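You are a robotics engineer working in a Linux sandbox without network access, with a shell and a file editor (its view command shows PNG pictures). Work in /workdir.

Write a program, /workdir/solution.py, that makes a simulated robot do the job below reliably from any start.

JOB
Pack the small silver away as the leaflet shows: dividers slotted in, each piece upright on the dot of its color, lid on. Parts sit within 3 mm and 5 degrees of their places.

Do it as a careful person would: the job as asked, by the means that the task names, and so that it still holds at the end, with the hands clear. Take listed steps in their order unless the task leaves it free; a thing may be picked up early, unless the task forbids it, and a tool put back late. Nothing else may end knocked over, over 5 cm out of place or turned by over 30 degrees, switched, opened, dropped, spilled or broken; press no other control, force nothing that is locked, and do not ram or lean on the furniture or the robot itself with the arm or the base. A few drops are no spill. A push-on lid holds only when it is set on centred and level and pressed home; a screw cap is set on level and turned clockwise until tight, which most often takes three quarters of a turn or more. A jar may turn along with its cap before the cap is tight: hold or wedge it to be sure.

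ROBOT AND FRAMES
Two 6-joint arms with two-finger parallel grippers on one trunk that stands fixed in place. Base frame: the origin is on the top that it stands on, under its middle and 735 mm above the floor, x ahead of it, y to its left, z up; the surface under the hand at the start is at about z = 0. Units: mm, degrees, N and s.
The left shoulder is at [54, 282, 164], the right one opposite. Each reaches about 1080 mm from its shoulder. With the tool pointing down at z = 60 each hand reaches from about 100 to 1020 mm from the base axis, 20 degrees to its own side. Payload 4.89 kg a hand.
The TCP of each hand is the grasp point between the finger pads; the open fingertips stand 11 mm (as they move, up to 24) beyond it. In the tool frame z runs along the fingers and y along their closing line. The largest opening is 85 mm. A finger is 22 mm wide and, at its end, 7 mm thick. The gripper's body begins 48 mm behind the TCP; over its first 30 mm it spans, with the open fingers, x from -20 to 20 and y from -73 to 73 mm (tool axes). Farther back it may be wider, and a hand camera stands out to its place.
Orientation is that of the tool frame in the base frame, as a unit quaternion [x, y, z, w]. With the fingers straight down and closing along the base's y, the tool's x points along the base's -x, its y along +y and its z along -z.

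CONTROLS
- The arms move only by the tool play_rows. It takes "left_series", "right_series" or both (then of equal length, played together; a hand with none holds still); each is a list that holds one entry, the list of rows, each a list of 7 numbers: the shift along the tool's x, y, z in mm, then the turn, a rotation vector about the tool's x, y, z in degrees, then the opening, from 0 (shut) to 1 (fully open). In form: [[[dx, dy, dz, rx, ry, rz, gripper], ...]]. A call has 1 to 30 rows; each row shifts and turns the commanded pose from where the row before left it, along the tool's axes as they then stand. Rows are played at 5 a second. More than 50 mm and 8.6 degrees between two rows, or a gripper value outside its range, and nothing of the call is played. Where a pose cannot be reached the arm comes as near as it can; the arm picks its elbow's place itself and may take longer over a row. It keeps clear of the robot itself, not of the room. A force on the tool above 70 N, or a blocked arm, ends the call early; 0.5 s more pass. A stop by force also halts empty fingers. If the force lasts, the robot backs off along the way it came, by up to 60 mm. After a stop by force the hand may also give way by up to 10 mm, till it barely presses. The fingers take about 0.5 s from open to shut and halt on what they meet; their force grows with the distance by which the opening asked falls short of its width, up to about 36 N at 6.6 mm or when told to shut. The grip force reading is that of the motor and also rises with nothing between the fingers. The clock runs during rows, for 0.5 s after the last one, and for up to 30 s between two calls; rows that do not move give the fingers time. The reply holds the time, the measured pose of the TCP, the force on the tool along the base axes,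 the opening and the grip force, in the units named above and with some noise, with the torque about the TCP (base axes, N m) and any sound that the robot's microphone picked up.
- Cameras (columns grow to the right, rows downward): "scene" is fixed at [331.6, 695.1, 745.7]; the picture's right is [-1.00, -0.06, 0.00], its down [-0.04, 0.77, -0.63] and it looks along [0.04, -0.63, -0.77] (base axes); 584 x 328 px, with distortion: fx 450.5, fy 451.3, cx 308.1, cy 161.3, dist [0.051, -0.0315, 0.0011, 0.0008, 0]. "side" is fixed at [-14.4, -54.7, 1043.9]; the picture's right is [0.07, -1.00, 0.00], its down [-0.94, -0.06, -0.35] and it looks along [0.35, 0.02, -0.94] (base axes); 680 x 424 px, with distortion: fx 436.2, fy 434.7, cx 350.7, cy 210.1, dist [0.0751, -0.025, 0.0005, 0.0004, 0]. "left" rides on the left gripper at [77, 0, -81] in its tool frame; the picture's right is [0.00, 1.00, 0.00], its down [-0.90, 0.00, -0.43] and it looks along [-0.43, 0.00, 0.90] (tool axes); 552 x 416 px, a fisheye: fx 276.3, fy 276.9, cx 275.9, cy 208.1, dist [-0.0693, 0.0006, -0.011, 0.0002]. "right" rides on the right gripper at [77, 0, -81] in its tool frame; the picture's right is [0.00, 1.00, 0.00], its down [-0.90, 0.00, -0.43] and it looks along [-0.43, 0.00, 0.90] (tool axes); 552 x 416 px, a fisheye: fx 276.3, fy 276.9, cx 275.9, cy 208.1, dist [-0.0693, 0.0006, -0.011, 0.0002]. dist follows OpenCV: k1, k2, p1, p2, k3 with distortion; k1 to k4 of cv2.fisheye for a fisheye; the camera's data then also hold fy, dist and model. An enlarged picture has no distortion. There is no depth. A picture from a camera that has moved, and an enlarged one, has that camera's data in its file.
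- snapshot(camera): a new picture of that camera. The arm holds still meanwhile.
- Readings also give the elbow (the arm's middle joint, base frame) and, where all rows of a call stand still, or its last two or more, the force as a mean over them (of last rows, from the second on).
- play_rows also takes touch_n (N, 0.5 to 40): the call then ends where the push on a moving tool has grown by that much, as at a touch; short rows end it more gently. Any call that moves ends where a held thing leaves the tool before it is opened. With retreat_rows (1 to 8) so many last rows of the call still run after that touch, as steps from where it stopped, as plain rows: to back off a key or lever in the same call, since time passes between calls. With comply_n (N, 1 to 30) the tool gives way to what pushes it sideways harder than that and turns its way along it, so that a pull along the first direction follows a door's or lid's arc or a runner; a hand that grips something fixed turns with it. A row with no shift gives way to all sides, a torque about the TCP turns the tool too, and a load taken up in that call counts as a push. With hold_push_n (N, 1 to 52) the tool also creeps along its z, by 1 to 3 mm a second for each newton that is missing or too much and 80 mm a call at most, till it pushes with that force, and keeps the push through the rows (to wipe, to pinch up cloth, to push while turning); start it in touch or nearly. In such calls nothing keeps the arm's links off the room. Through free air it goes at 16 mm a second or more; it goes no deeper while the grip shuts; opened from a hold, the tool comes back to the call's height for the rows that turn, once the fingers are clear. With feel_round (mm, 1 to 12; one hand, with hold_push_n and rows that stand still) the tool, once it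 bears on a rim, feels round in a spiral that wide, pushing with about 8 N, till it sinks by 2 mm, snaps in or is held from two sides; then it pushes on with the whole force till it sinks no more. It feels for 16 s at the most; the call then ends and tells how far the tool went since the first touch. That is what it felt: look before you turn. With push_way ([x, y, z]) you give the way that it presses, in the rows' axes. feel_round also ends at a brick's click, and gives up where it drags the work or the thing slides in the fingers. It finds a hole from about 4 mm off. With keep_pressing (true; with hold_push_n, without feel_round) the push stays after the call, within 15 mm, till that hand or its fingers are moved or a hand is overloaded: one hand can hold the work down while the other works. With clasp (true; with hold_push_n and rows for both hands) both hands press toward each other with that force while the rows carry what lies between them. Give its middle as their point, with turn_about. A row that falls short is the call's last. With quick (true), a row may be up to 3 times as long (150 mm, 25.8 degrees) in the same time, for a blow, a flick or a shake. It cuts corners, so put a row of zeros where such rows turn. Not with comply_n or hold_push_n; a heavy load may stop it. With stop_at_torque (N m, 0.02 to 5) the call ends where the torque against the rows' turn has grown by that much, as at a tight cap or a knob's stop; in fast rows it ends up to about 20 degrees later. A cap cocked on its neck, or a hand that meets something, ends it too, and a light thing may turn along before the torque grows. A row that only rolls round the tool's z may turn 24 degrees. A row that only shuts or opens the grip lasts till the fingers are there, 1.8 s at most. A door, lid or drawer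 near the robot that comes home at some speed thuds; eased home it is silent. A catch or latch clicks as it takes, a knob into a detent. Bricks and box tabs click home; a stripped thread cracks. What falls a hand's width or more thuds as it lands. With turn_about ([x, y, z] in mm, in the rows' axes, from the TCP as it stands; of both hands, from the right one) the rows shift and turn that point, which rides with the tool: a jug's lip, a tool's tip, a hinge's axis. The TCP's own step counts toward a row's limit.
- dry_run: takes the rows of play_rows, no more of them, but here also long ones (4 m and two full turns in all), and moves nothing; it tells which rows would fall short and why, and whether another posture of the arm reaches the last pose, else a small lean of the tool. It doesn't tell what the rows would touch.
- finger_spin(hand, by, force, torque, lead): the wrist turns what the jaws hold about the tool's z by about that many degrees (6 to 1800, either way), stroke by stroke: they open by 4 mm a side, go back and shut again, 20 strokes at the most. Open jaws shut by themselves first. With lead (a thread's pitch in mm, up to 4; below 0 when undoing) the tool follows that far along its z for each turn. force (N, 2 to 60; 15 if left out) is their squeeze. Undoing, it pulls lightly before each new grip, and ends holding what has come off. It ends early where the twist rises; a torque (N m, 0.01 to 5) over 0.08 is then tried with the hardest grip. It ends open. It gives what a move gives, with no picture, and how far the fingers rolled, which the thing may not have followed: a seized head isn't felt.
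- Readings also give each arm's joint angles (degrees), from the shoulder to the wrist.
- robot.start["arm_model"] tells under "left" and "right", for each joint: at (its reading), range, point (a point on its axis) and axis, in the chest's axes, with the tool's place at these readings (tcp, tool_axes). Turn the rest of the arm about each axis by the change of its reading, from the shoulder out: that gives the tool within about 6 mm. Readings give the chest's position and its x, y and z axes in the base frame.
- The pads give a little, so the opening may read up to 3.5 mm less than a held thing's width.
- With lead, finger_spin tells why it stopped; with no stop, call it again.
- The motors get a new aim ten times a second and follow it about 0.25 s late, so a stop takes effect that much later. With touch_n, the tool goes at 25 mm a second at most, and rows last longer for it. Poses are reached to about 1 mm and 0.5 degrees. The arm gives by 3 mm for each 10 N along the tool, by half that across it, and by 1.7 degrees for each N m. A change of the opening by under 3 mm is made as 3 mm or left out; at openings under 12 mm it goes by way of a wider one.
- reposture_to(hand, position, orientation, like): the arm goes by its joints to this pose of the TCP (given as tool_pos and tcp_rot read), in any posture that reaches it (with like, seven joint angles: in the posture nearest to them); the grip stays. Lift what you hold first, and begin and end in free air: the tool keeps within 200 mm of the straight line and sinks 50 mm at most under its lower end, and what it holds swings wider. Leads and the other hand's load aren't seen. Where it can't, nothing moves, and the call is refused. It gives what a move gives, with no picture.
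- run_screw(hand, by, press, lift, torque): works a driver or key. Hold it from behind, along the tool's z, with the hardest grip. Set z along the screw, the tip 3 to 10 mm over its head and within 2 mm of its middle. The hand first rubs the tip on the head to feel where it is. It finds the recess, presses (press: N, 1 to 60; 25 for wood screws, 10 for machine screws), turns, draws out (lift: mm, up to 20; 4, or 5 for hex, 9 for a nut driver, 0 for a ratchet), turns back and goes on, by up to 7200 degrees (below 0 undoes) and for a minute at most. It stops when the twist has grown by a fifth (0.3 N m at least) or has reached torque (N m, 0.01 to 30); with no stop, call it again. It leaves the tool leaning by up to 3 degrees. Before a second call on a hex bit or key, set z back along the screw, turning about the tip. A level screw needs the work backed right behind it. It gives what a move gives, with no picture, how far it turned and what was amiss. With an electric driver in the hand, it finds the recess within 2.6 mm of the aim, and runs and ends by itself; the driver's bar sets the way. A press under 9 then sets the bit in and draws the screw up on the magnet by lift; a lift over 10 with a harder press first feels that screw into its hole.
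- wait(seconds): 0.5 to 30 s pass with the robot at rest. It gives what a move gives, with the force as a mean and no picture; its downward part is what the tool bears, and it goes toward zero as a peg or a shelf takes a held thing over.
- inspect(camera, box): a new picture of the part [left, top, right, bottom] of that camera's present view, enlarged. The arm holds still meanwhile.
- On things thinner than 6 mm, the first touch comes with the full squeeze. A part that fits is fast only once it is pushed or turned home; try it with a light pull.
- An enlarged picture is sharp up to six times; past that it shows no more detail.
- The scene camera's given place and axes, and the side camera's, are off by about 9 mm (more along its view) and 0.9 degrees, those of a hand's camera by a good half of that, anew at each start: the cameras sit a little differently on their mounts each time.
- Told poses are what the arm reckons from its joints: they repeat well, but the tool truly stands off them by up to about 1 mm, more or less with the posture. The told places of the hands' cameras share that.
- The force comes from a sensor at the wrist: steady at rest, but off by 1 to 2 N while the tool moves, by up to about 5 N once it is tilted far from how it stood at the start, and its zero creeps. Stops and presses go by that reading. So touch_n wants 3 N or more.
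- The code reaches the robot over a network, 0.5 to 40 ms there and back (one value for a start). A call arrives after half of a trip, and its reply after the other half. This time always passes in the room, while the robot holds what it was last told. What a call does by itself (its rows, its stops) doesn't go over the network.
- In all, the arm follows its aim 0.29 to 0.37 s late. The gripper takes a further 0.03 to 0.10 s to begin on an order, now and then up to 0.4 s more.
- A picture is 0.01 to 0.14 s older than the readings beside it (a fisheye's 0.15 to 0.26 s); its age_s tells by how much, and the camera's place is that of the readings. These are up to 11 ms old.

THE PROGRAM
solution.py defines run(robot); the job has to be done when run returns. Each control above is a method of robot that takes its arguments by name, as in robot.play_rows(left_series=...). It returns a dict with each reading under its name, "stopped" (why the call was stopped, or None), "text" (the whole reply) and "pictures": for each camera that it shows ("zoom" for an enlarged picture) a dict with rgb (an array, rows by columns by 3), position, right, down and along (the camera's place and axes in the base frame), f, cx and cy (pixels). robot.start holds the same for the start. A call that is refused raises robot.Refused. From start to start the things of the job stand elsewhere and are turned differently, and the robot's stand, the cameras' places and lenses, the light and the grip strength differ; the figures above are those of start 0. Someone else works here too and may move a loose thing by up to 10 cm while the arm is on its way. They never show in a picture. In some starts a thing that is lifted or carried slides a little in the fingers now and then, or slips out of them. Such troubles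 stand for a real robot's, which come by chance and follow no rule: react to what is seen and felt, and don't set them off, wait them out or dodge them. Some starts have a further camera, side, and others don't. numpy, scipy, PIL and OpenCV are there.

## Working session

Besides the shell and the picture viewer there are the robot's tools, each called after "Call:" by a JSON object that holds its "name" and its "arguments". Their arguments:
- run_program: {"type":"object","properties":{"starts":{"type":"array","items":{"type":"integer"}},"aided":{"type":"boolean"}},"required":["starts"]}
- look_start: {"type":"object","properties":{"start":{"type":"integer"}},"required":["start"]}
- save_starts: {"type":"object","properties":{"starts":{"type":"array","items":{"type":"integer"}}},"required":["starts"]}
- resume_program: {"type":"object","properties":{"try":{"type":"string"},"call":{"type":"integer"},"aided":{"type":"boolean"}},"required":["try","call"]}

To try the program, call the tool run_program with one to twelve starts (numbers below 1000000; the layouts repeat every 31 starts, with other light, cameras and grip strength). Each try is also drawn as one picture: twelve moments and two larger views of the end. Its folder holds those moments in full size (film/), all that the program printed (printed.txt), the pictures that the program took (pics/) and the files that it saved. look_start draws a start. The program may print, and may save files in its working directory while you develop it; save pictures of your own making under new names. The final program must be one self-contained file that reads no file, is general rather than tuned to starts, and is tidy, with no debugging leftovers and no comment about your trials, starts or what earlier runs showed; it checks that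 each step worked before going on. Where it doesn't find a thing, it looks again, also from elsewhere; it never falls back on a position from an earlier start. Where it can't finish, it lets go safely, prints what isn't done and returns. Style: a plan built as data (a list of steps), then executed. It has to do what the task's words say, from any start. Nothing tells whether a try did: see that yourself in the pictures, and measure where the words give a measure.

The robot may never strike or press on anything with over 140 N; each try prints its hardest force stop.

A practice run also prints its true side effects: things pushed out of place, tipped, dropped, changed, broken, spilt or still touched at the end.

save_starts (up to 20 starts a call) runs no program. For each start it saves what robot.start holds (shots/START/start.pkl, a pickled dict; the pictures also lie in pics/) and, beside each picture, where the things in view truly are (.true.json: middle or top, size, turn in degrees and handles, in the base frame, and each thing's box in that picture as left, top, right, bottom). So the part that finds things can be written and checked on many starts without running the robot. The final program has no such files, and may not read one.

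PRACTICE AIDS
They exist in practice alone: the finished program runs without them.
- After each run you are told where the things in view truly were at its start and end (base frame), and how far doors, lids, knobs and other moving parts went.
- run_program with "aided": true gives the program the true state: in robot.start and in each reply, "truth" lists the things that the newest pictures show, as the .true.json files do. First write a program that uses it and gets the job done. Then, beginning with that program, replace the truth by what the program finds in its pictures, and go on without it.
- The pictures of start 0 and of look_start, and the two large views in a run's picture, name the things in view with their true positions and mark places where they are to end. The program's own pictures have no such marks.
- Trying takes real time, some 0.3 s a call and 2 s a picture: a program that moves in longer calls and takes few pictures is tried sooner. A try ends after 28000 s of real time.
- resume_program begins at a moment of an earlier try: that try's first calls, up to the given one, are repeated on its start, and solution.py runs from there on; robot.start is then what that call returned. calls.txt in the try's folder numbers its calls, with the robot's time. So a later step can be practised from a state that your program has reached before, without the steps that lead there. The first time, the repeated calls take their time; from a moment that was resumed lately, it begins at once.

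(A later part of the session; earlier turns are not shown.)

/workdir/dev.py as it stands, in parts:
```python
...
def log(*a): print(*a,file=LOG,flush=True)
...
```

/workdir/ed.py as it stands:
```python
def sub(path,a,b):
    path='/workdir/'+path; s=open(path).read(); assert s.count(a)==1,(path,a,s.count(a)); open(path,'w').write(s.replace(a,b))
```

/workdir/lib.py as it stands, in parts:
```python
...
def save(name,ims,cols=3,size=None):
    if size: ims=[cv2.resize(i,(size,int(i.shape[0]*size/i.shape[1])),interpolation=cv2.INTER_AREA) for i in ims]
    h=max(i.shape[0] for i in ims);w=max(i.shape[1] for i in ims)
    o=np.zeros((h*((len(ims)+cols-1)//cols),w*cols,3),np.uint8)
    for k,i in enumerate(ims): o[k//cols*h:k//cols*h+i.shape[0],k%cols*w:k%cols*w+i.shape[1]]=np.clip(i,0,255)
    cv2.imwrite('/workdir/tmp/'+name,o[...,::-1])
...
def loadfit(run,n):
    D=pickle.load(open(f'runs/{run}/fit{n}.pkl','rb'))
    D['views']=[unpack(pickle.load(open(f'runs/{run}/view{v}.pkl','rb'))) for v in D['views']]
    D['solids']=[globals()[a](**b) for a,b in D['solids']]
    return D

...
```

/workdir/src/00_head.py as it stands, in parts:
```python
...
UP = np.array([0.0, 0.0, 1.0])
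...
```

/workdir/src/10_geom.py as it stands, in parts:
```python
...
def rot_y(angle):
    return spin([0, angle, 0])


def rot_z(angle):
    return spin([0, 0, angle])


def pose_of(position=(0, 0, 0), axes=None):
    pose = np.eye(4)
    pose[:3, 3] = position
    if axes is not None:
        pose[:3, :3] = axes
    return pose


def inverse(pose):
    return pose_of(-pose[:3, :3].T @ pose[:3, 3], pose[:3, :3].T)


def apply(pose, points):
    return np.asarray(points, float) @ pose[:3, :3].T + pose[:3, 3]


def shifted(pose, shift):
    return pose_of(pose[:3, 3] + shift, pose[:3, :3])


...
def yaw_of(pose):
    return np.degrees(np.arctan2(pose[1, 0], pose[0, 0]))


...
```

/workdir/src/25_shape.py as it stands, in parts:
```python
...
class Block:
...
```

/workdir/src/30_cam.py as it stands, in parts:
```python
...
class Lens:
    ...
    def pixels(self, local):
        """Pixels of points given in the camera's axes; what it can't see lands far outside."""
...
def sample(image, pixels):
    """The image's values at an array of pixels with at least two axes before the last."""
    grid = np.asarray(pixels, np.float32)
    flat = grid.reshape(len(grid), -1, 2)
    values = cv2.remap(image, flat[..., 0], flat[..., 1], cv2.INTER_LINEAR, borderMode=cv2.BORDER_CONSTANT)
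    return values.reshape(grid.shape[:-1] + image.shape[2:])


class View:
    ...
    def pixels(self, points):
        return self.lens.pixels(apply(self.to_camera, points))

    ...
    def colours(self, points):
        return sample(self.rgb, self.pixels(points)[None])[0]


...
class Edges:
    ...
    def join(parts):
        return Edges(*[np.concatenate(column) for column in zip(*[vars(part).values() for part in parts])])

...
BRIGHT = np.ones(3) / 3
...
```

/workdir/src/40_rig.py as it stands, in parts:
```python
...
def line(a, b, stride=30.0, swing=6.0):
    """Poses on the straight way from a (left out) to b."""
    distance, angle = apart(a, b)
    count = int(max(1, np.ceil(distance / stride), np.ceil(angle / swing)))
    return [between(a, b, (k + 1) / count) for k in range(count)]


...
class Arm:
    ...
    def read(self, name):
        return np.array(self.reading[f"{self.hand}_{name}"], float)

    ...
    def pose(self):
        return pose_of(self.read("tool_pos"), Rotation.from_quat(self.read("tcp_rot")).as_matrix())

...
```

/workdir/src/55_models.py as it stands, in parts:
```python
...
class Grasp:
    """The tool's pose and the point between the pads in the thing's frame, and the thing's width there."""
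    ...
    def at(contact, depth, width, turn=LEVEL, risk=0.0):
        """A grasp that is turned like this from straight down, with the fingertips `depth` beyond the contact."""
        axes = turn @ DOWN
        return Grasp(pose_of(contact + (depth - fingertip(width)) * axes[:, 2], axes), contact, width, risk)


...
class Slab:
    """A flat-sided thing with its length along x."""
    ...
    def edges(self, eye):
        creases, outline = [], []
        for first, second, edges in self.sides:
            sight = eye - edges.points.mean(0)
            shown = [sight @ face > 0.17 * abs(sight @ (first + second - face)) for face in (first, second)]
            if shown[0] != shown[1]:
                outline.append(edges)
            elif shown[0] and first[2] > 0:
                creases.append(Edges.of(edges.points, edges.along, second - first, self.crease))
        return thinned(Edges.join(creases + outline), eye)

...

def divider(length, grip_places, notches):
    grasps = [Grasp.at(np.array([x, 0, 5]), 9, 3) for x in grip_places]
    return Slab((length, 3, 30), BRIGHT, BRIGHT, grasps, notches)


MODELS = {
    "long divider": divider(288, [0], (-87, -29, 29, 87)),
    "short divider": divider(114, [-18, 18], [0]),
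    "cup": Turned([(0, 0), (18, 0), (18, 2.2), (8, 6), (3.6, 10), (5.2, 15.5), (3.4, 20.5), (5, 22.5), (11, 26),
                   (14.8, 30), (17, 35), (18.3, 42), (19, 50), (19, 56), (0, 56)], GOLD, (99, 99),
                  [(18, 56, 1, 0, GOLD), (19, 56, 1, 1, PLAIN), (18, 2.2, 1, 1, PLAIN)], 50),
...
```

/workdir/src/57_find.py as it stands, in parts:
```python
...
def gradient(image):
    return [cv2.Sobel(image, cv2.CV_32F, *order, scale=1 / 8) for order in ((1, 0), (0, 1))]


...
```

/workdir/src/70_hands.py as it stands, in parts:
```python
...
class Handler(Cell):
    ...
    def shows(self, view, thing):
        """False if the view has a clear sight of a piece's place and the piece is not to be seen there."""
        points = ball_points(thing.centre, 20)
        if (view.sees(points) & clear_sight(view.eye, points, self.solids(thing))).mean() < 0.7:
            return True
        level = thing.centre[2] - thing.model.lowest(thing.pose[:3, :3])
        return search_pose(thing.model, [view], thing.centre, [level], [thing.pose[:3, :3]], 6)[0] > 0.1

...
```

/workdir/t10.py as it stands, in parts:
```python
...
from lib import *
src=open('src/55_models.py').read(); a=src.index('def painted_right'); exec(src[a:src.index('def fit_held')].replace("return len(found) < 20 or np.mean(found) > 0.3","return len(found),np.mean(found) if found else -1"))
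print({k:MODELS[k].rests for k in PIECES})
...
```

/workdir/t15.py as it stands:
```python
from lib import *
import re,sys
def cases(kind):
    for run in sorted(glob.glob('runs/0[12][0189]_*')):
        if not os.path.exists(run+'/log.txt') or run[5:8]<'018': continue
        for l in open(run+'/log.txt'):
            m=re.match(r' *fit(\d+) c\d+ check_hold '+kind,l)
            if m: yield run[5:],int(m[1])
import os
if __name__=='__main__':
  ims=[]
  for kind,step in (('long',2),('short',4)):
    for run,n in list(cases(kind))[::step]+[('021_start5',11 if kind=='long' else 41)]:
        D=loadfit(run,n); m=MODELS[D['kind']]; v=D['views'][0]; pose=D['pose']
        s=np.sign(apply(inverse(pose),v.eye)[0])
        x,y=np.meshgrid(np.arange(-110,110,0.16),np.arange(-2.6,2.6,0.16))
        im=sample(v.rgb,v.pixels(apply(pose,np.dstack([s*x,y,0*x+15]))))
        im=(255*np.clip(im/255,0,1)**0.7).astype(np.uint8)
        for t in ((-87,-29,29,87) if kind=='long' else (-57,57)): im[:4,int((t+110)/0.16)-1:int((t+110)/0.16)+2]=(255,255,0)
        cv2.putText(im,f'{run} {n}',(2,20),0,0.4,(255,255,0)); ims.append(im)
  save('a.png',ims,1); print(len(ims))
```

View /workdir/tmp/a.png

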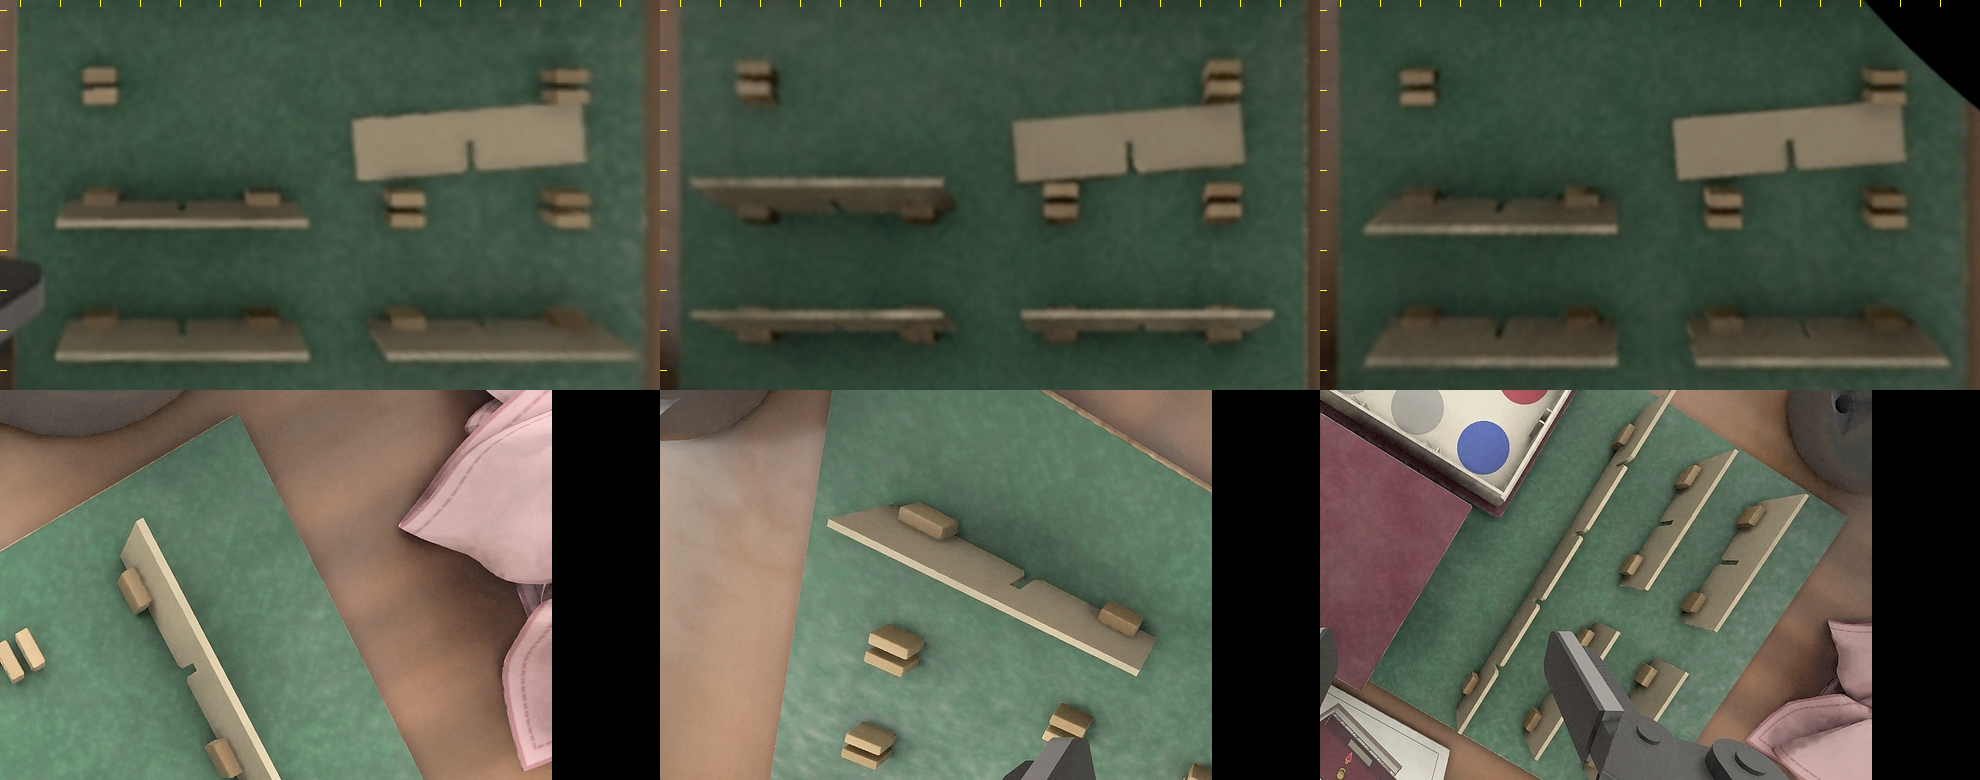

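```bash
cd /workdir && cp -r src tmp/src_021 && python3 - <<'E'
from ed import sub
s=open('src/55_models.py').read()
a=s.index('def divider(length'); b=s.index('MODELS = {')
s=s[:a]+'''class Divider(Slab):
    """A thin strip with notches half-way into its upper (side 1) or lower edge (side -1).

    The other places along it: where it is gripped, where its holder's blocks are, where it may be pinched when
    it lies, and the mark, which is the first end or notch that the hand's camera sees beyond the fingers."""

    def __init__(self, length, notches, side, grip_place, block_place, pinch_places, mark):
        super().__init__((length, 3, 30), BRIGHT, BRIGHT, [self.face_grasp(grip_place)], notches)
        self.notches = np.array([(x + dx, 0, side * z) for x in notches for dx in (-0.6, 0.6) for z in (6, 9, 12)])
        self.block_place, self.pinch_places, self.mark = block_place, pinch_places, mark

    @staticmethod
    def face_grasp(place, yaw=0):
        return Grasp.at(np.array([place, 0, 5]), 9, 3, rot_z(yaw))

    def edge_grasps(self, pose):
        """Grasps from straight above across a lying divider, with the fingertips level with its lower edge."""
        lean = abs(pose[2, 2])
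        return [Grasp.at(np.array([x, 0, 0]), lean * self.height / 2, self.height * np.sqrt(1 - lean ** 2),
                         pose[:3, :3].T @ rot_z(yaw_of(pose) + yaw)) for x in self.pinch_places for yaw in (0, 180)]

    def blocks(self, pose):
        """The holder of a divider that stands in this pose."""
        return [Block(pose @ pose_of((side * self.block_place, 0, -9)), (16, 16, 12)) for side in (-1, 1)]

    def right_way_up(self, views, pose):
        """The pose of a lying divider, or the same turned about, whichever has the notches where the views show them."""
        def gaps(pose):
            return sum(np.abs(view.colours(apply(pose, self.notches)) - view.colours(apply(pose, self.notches + (9, 0, 0)))).sum()
                       for view in views)

        return max(pose, pose @ pose_of(axes=rot_y(180)), key=gaps)

    def mark_shift(self, view, pose):
        """How far from its place the mark of a held divider shows, along the top edge; 0 if no mark shows."""
        step = 0.25
        x, y = np.meshgrid(np.arange(-28, 22, step), np.arange(-4, 4, step))
        strip = np.log(sample(view.rgb, view.pixels(apply(pose, np.dstack([self.mark + x, y, 0 * x + self.height / 2])))) + 15)
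        flanks = np.linalg.norm(np.gradient(strip[:, :40].mean(1), axis=0), axis=1)
        width = int(self.size[1] / step)
        middle = width // 2 + (np.sqrt(flanks[:-width]) + np.sqrt(flanks[width:])).argmax()
        slope = ndimage.gaussian_filter1d(strip[middle - 2:middle + 3].mean(0), 1 / step, axis=0, order=1, mode="nearest")
        change = np.linalg.norm(slope, axis=1) / step
        marks = x[0][(change > 0.04) & (change == ndimage.maximum_filter1d(change, 17))]
        return marks[0] if len(marks) else 0.0


'''+s[b:]
s=s.replace('divider(288, [0], (-87, -29, 29, 87))','Divider(288, (-87, -29, 29, 87), 1, 0, 115, (-116, -58, -10, 10, 58, 116), 83)')
s=s.replace('divider(114, [-18, 18], [0])','Divider(114, (0,), -1, -18, 40, (-45, -30, -16, 16, 30, 45), 57)')
s=s.replace("elif shown[0] and first[2] > 0:","elif shown[0] and first[2] > 0 and sight @ first > 0.8 * abs(sight @ second):")
open('src/55_models.py','w').write(s)
E
cat > t17.py <<'E'
from t15 import *
for kind in ('long','short'):
    out=[]
    for run,n in cases(kind):
        if run=='021_start15' and n>15: continue
        D=loadfit(run,n); m=MODELS[D['kind']]; v=D['views'][0]; pose=D['pose']
        e=apply(inverse(pose),v.eye)[0]
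        if e>0: pose=pose@Slab.symmetries[1]
        if kind=='short' and abs(e)<80: continue
        r=m.mark_shift(v,pose); t=[m.mark_shift(v,pose@pose_of((0,0,5))@pose_of(axes=rot_y(a))@pose_of((0,0,-5))) for a in (-3,3)]
        out.append(f'{r:.1f}({t[0]:.0f},{t[1]:.0f})'+(f'[{run}:{n}]' if abs(r)>2 else ''))
    print(kind,' '.join(out))
E
python3 t17.py
```

```text
long -0.2(-7,8) -0.8(-7,8) -0.5(-7,8) 14.5(6,-25)[018_start29:11] -0.5(-7,8) 0.0(-7,9) 1.0(-6,10) -0.2(-6,8) 0.5(-6,8) 0.0(-6,8) -0.2(-7,8) 7.0(-8,18)[021_start1:8] 0.8(-6,-26) 1.2(-6,10) 0.0(-6,-27) -0.5(-7,8) 0.5(-6,9) -13.0(-18,-6)[021_start5:11] 1.2(-6,10)
short 0.2(-4,6) -4.2(14,-18)[018_start0:26] 21.2(14,0)[018_start0:31] 0.0(-4,6) 0.8(-4,6) 0.8(-4,6) 17.5(-4,0)[018_start12:31] 1.0(-3,6) 0.0(-4,5) 0.0(-4,6) 0.0(-4,5) -0.5(-5,5) -0.5(-4,5) -0.2(-4,-28) 2.8(-2,4)[019_start15:23] -6.5(-10,-10)[019_start15:28] 14.0(8,-18)[019_start15:33] 0.2(-4,5) 0.2(-4,5) -1.0(-5,4) -0.5(-4,4) -0.8(-4,4) -1.0(-5,4) 0.2(-4,6) 0.2(-4,6) 0.0(-4,5) 0.8(-4,6) 0.0(-4,5) 0.0(-4,5) -0.2(-4,5) -0.8(-5,5) 0.8(-4,7) 19.5(13,0)[021_start14:26] -2.8(-6,2)[021_start14:31] -4.8(-8,-0)[021_start14:36] -27.2(-4,8)[021_start30:18] 0.0(-4,5) -24.8(-3,-22)[021_start30:28] 0.8(-4,6) 0.0(-4,5) 0.0(-4,5) -0.2(-4,5) -1.0(-5,4) -9.0(-12,-5)[021_start5:41] -21.0(-23,-18)[021_start5:42]
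```

```bash
cd /workdir && cat > t18.py <<'E'
from t15 import *
ims=[]
for c in sys.argv[1:]:
    run,n=c.split(':'); D=loadfit(run,int(n)); m=MODELS[D['kind']]; v=D['views'][0]; pose=D['pose']
    if apply(inverse(pose),v.eye)[0]>0: pose=pose@Slab.symmetries[1]
    step=.25; x,y=np.meshgrid(np.arange(-28,22,step),np.arange(-4,4,step))
    raw=sample(v.rgb,v.pixels(apply(pose,np.dstack([m.mark+x,y,0*x+15])))); strip=np.log(raw+15)
    flanks=np.linalg.norm(np.gradient(strip[:,:40].mean(1),axis=0),axis=1); middle=6+(np.sqrt(flanks[:-12])+np.sqrt(flanks[12:])).argmax()
    ch=np.linalg.norm(ndimage.gaussian_filter1d(strip[middle-2:middle+3].mean(0),4,axis=0,order=1,mode='nearest'),axis=1)/step
    im=np.zeros((150,600,3),np.uint8); im[:96]=cv2.resize((255*np.clip(raw/255,0,1)**0.7).astype(np.uint8),None,fx=3,fy=3)
    cv2.line(im,(0,middle*3+1),(30,middle*3+1),(255,0,0)); cv2.line(im,(336,0),(336,10),(255,255,0)); cv2.line(im,(0,149-20),(600,149-20),(80,80,80))
    cv2.polylines(im,[np.c_[np.arange(200)*3,149-np.minimum(ch*500,52)].astype(np.int32)],False,(0,255,0)); cv2.putText(im,c+f' {D["truth"]["tilt"]}',(2,12),0,0.45,(255,255,0)); ims.append(im)
save('a.png',ims,2)
E
python3 t18.py 018_start0:26 018_start0:31 018_start12:31 019_start15:23 019_start15:28 019_start15:33 021_start14:26 021_start14:31 021_start30:18 021_start30:28 021_start1:8 019_start25:10
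```

```text
(no output)
```

View /workdir/tmp/a.png

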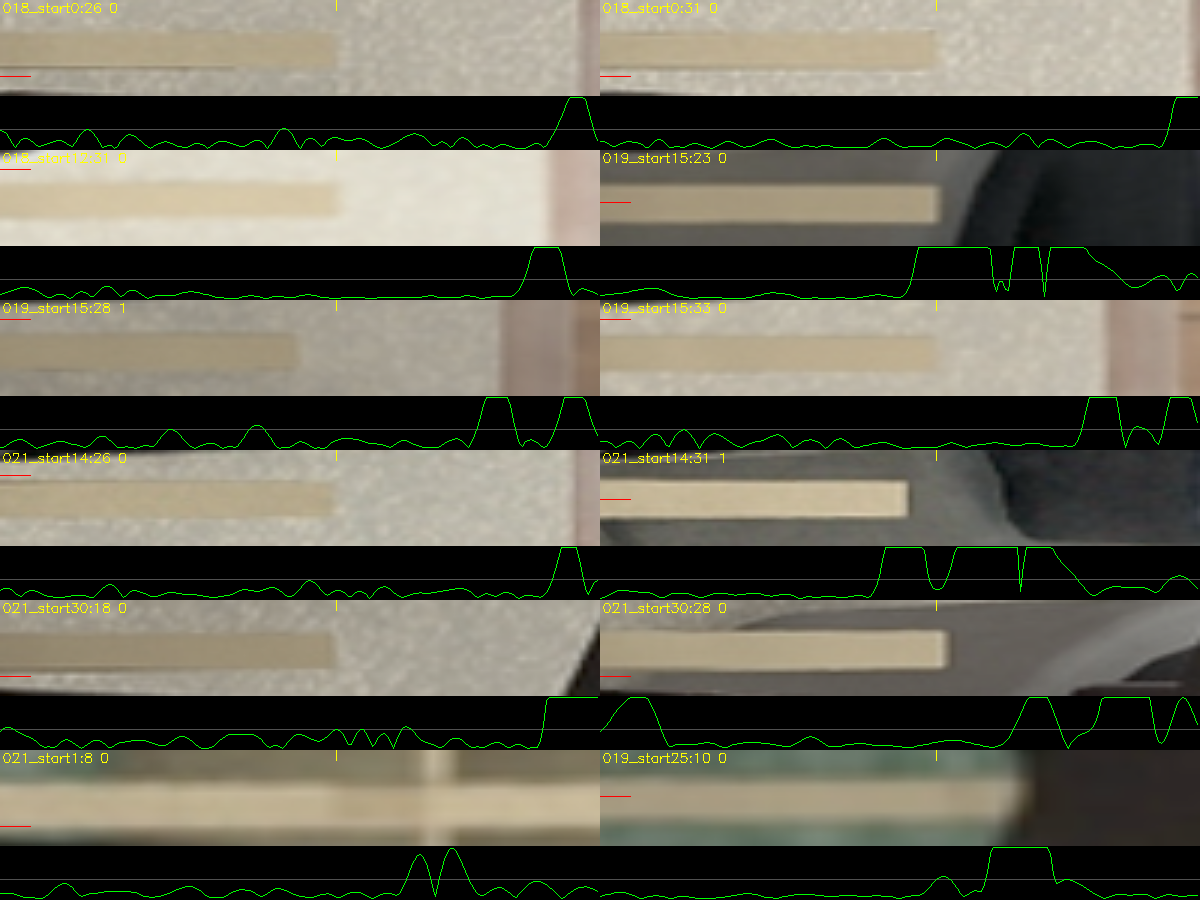

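```bash
cd /workdir && python3 - <<'E'
from ed import sub
sub('src/55_models.py','np.arange(-4, 4, step))','np.arange(-2.75, 2.8, step))')
sub('src/55_models.py','(np.sqrt(flanks[:-width]) + np.sqrt(flanks[width:])).argmax()','(flanks[:-width] * flanks[width:]).argmax()')
sub('src/55_models.py','(change > 0.04) & (change == ndimage.maximum_filter1d(change, 17))','(change > 0.025) & (change == ndimage.maximum_filter1d(change, 9))')
E
python3 t17.py
```

```text
long -0.2(-7,5) -0.8(-7,8) -16.2(-21,-10)[018_start29:10] 14.5(6,-26)[018_start29:11] -0.5(-7,8) 0.0(-20,9) 1.0(-6,10) -0.2(-6,8) 0.5(-6,8) 0.0(-6,8) -0.2(-7,8) -0.5(-8,-26) 0.8(-6,10) 1.2(-6,10) 0.0(-6,8) -0.5(-7,8) 0.5(-6,9) -13.0(-18,-6)[021_start5:11] -26.8(-6,-22)[021_start5:17]
short -25.0(-27,-23)[018_start0:17] -24.2(-26,-22)[018_start0:26] 0.0(-4,5) 0.0(-4,6) 0.8(-4,6) 0.8(-4,6) 0.0(-4,6) -23.0(-25,-20)[018_start29:20] -24.8(-26,-22)[018_start29:25] -25.5(-27,-23)[018_start29:35] 0.0(-4,5) -24.5(-26,-22)[019_start10:26] -25.5(-27,5)[019_start10:36] -0.2(-4,5) 2.8(-2,6)[019_start15:23] -3.2(-7,2)[019_start15:28] 0.2(-4,6) -26.0(-27,-24)[019_start16:16] -22.8(-25,-20)[019_start16:21] -1.0(-22,4) -0.5(-4,4) -0.8(-4,4) -25.0(-27,-23)[019_start25:31] 0.2(-4,6) 0.2(-4,6) 0.0(-4,5) -20.0(-22,6)[019_start6:30] 0.0(-4,5) -17.5(-20,-14)[019_start6:40] -0.2(-21,5) -25.2(-27,-23)[021_start1:19] 0.8(-4,7) -0.2(-26,5) -2.8(-6,2)[021_start14:31] -4.8(-8,-0)[021_start14:36] -24.5(-4,5)[021_start30:18] 0.0(-4,5) 0.8(-3,6) -23.8(-26,-22)[021_start4:19] 0.0(-4,5) -24.2(-26,-22)[021_start4:34] -0.2(-4,5) -25.2(-27,-23)[021_start5:31] -9.0(-12,-5)[021_start5:41] -21.0(-23,-18)[021_start5:42]
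```

```bash
cd /workdir && python3 - <<'E'
from ed import sub
sub('src/55_models.py','''    def mark_shift(self, view, pose):
        """How far from its place the mark of a held divider shows, along the top edge; 0 if no mark shows."""
''','''    def has_slid(self, view, pose):
        """Whether a held divider's mark is out of its place, as seen along the top edge."""
''')
sub('src/55_models.py','''        marks = x[0][(change > 0.025) & (change == ndimage.maximum_filter1d(change, 9))]
        return marks[0] if len(marks) else 0.0
''','''        change *= change == ndimage.maximum_filter1d(change, 9)
        return change[x[0] < -3.5].max() > 0.055 or change[np.abs(x[0]) <= 3.5].max() < 0.02
''')
sub('src/55_models.py','np.arange(-28, 22, step)','np.arange(-22, 10, step)')
sub('t17.py','''        r=m.mark_shift(v,pose); t=[m.mark_shift(v,pose@pose_of((0,0,5))@pose_of(axes=rot_y(a))@pose_of((0,0,-5))) for a in (-3,3)]
        out.append(f'{r:.1f}({t[0]:.0f},{t[1]:.0f})'+(f'[{run}:{n}]' if abs(r)>2 else ''))''','''        r=m.has_slid(v,pose); t=[m.has_slid(v,pose@pose_of((0,0,5))@pose_of(axes=rot_y(a))@pose_of((0,0,-5))) for a in (-10,-6,-3,3,6,10)]+[m.has_slid(v,shifted(pose,d*UP)) for d in (4,8)]
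        out.append(''.join('.X'[int(a)] for a in t)+(f'[{run}:{n}]' if r else ''))''')
E
python3 t17.py
```

```text
long XXXXXXXX XXXXXXXX XXXX.XXX X..XXX..[018_start29:11] XXXX.XXX XXXXX.XX XXXXXXXX XXXXXXXX XX.XXX.X XXXXXXXX XXXXXXXX XXXXXXXX XXXXXXXX XXXXXXXX XXXXXXXX XXXXXXXX XXXXXXXX XXXX.XXX[021_start5:11] XXXXXXXX
short XXXXXXXX XXXXXXXX XXXXXXXX XXXXXXXX XXXXXXXX XX.XXXXX XXXXXXXX XX..XXXX XXXXXXXX XXXXX.XX XXXXXXXX XXXXXXXX XXXXXXXX XXXXXXXX XX.XXXXX XXX.XXXX XXXXXXXX XXX...XX XXXX.XXX XXXXXXXX XXXXXXXX XXXXXXXX XXXXXXXX XXXXXXXX XXXXXXXX XXXXXXXX XX..XXXX XXXXXXXX XXXXXXXX XXXXXXXX XXXXXXXX XXXXXXXX XXXXXXXX XXX.XXXX XXX.XXXX[021_start14:36] XXXXXXXX XXXXXXXX XX.XXXXX XX.XXXXX XXXXXXXX XXXXXXXX XXXXXXXX XXXXXXXX XXXX.XXX[021_start5:41] XXXXXXXX[021_start5:42]
```

```bash
cd /workdir && wc -l src/*.py && cat mk.sh && cat src/00_head.py src/10_geom.py src/20_arm.py
```

```text
   28 src/00_head.py
   97 src/10_geom.py
   67 src/20_arm.py
  135 src/25_shape.py
  222 src/30_cam.py
  186 src/40_rig.py
   85 src/50_box.py
  270 src/55_models.py
  180 src/57_find.py
  328 src/60_cell.py
  342 src/70_hands.py
  119 src/80_job.py
 2059 total
#!/bin/bash
cat src/*.py dev_common.py dev.py "$@" > solution.py
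"""Packs the box of small silver: dividers, cups, pepper pots, salt cellars, lid.

Lengths are in mm and angles in degrees. A pose is a 4 x 4 matrix in the base frame.
"""
import contextlib
import functools
import itertools
from dataclasses import dataclass, replace

import cv2
import numpy as np
from scipy import ndimage
from scipy.optimize import least_squares
from scipy.spatial.distance import cdist
from scipy.spatial.transform import Rotation

HANDS = ("left", "right")
UP = np.array([0.0, 0.0, 1.0])


class Trouble(Exception):
    """A step did not work out; it may be tried again."""


class NoWay(Trouble):
    """The arm can't get to a pose, and has not moved."""


# ---------------------------------------------------------------- geometry

def unit(v):
    v = np.asarray(v, float)
    return v / (np.linalg.norm(v, axis=-1, keepdims=True) + 1e-12)


def spin(vector):
    """Rotation matrix of a rotation vector."""
    return Rotation.from_rotvec(vector, degrees=True).as_matrix()


def turn_of(matrix):
    """Rotation vector of a rotation matrix."""
    return Rotation.from_matrix(matrix).as_rotvec(degrees=True)


def rot_x(angle):
    return spin([angle, 0, 0])


def rot_y(angle):
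    return spin([0, angle, 0])


def rot_z(angle):
    return spin([0, 0, angle])


def pose_of(position=(0, 0, 0), axes=None):
    pose = np.eye(4)
    pose[:3, 3] = position
    if axes is not None:
        pose[:3, :3] = axes
    return pose


def inverse(pose):
    return pose_of(-pose[:3, :3].T @ pose[:3, 3], pose[:3, :3].T)


def apply(pose, points):
    return np.asarray(points, float) @ pose[:3, :3].T + pose[:3, 3]


def shifted(pose, shift):
    return pose_of(pose[:3, 3] + shift, pose[:3, :3])


def nudged(pose, step):
    """The pose after a shift and a turn (six numbers) along its own axes."""
    return pose @ pose_of(step[:3], spin(step[3:]))


def between(a, b, share):
    turn = turn_of(a[:3, :3].T @ b[:3, :3])
    return pose_of(a[:3, 3] + share * (b[:3, 3] - a[:3, 3]), a[:3, :3] @ spin(share * turn))


def apart(a, b):
    """Distance and angle between two poses."""
    return np.linalg.norm(a[:3, 3] - b[:3, 3]), np.linalg.norm(turn_of(a[:3, :3].T @ b[:3, :3]))


def angle_between(a, b):
    return np.degrees(np.arccos(np.clip(unit(a) @ unit(b), -1, 1)))


def wrap(angle):
    return (angle + 180) % 360 - 180


def heading(angle):
    return np.array([np.cos(np.radians(angle)), np.sin(np.radians(angle)), 0.0])


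def yaw_of(pose):
    return np.degrees(np.arctan2(pose[1, 0], pose[0, 0]))


def tipping(axis):
    """The shortest rotation that takes straight up to this axis."""
    pivot = np.cross(UP, axis)
    if np.linalg.norm(pivot) < 1e-9:
        pivot = np.array([1.0, 0.0, 0.0])
    return spin(unit(pivot) * angle_between(UP, axis))


def levelled(pose):
    """The same pose of a round piece, rolled about its axis till its y is level."""
    axis = pose[:3, 2]
    return pose_of(pose[:3, 3], rot_z(np.degrees(np.arctan2(axis[1], axis[0]))) @ rot_y(angle_between(axis, UP)))


LEVEL, DOWN = np.eye(3), rot_y(180)


# ---------------------------------------------------------------- the arms

ARM_FOOT = {"left": np.array([60.0, 420.0, 0.0]), "right": np.array([60.0, -420.0, 0.0])}
MIRROR = {"left": np.array([1.0, -1.0, 1.0]), "right": np.ones(3)}
SHOULDER_Z, UPPER_ARM, FOREARM, WRIST_ASIDE, WRIST_LINK, TOOL_LENGTH = 164, 425, 392, 134, 100, 242
JOINT_LOW = np.array([-170, -95, 2, -66, -170, -175]) + 2.0
JOINT_HIGH = np.array([170, 112, 164, 273, 170, 175]) - 2.0


def skeleton(hand, joints):
    """Points along the arm, its sideways axis and the tool's poses, for rows of joint angles."""
    q = np.radians(np.atleast_2d(joints)).T
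    ahead = np.stack([np.cos(q[0]), np.sin(q[0]), 0 * q[0]], 1)
    aside = np.stack([-np.sin(q[0]), np.cos(q[0]), 0 * q[0]], 1)

    def mix(angle, a, b):
        return np.cos(angle)[:, None] * a + np.sin(angle)[:, None] * b

    pitch = q[1] + q[2] - q[3]
    link, below = mix(pitch, ahead, -UP), mix(pitch, -UP, -ahead)
    tool_z, across = mix(q[4], aside, below), mix(q[4], -below, aside)
    tool_x, tool_y = mix(q[5], -link, across), mix(q[5], across, link)
    shoulder = ARM_FOOT["right"] + SHOULDER_Z * UP + 0 * ahead
    elbow = shoulder + UPPER_ARM * mix(q[1], UP, ahead)
    wrist = elbow + FOREARM * mix(q[1] + q[2], UP, ahead)
    knuckle = wrist + WRIST_ASIDE * aside + WRIST_LINK * link
    m = MIRROR[hand]
    tool = np.tile(np.eye(4), (len(ahead), 1, 1))
    tool[:, :3] = np.stack([tool_x, tool_y * m[1], tool_z, knuckle + TOOL_LENGTH * tool_z], 2) * m[:, None]
    return shoulder * m, elbow * m, wrist * m, knuckle * m, aside * m, tool


def tool_poses(hand, joints):
    return skeleton(hand, joints)[-1]


def solve_joints(hand, poses, posture):
    """Joint angles for tool poses, NaN where out of reach. The posture is (shoulder, wrist), each +1 or -1."""
    poses = np.reshape(poses, (-1, 4, 4))
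    m = MIRROR[hand]
    tool_x, tool_z = poses[:, :3, 0] * m, poses[:, :3, 2] * m
    knuckle = poses[:, :3, 3] * m - TOOL_LENGTH * tool_z - ARM_FOOT["right"] - SHOULDER_Z * UP
    with np.errstate(invalid="ignore"):
        forward = posture[0] * np.sqrt(knuckle[:, 0] ** 2 + knuckle[:, 1] ** 2 - WRIST_ASIDE ** 2)
        q0 = np.arctan2(knuckle[:, 1], knuckle[:, 0]) - np.arctan2(WRIST_ASIDE, forward)
        ahead = np.stack([np.cos(q0), np.sin(q0), 0 * q0], 1)
        aside = np.cross(UP, ahead)
        q4 = posture[1] * np.arccos(np.clip((tool_z * aside).sum(1), -1, 1))
        pitch = np.arctan2(-posture[1] * (tool_z * ahead).sum(1), -posture[1] * tool_z[:, 2])
        link = np.cos(pitch)[:, None] * ahead - np.sin(pitch)[:, None] * UP
        q5 = np.arctan2((tool_x * np.cross(link, tool_z)).sum(1), -(tool_x * link).sum(1))
        out, up = forward - WRIST_LINK * np.cos(pitch), knuckle[:, 2] + WRIST_LINK * np.sin(pitch)
        q2 = np.arccos((out ** 2 + up ** 2 - UPPER_ARM ** 2 - FOREARM ** 2) / (2 * UPPER_ARM * FOREARM))
        q1 = np.arctan2(out, up) - np.arctan2(FOREARM * np.sin(q2), UPPER_ARM + FOREARM * np.cos(q2))
    joints = np.degrees(np.stack([q0, q1, q2, q1 + q2 - pitch, q4, q5], 1))
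    middle = (JOINT_LOW + JOINT_HIGH) / 2
    joints = middle + wrap(joints - middle)
    joints[~((joints >= JOINT_LOW) & (joints <= JOINT_HIGH)).all(1)] = np.nan
    return joints


def posture_of(joints):
    q = np.radians(joints)
    forward = UPPER_ARM * np.sin(q[1]) + FOREARM * np.sin(q[1] + q[2]) + WRIST_LINK * np.cos(q[1] + q[2] - q[3])
    return (1 if forward >= 0 else -1), (1 if q[4] >= 0 else -1)
```

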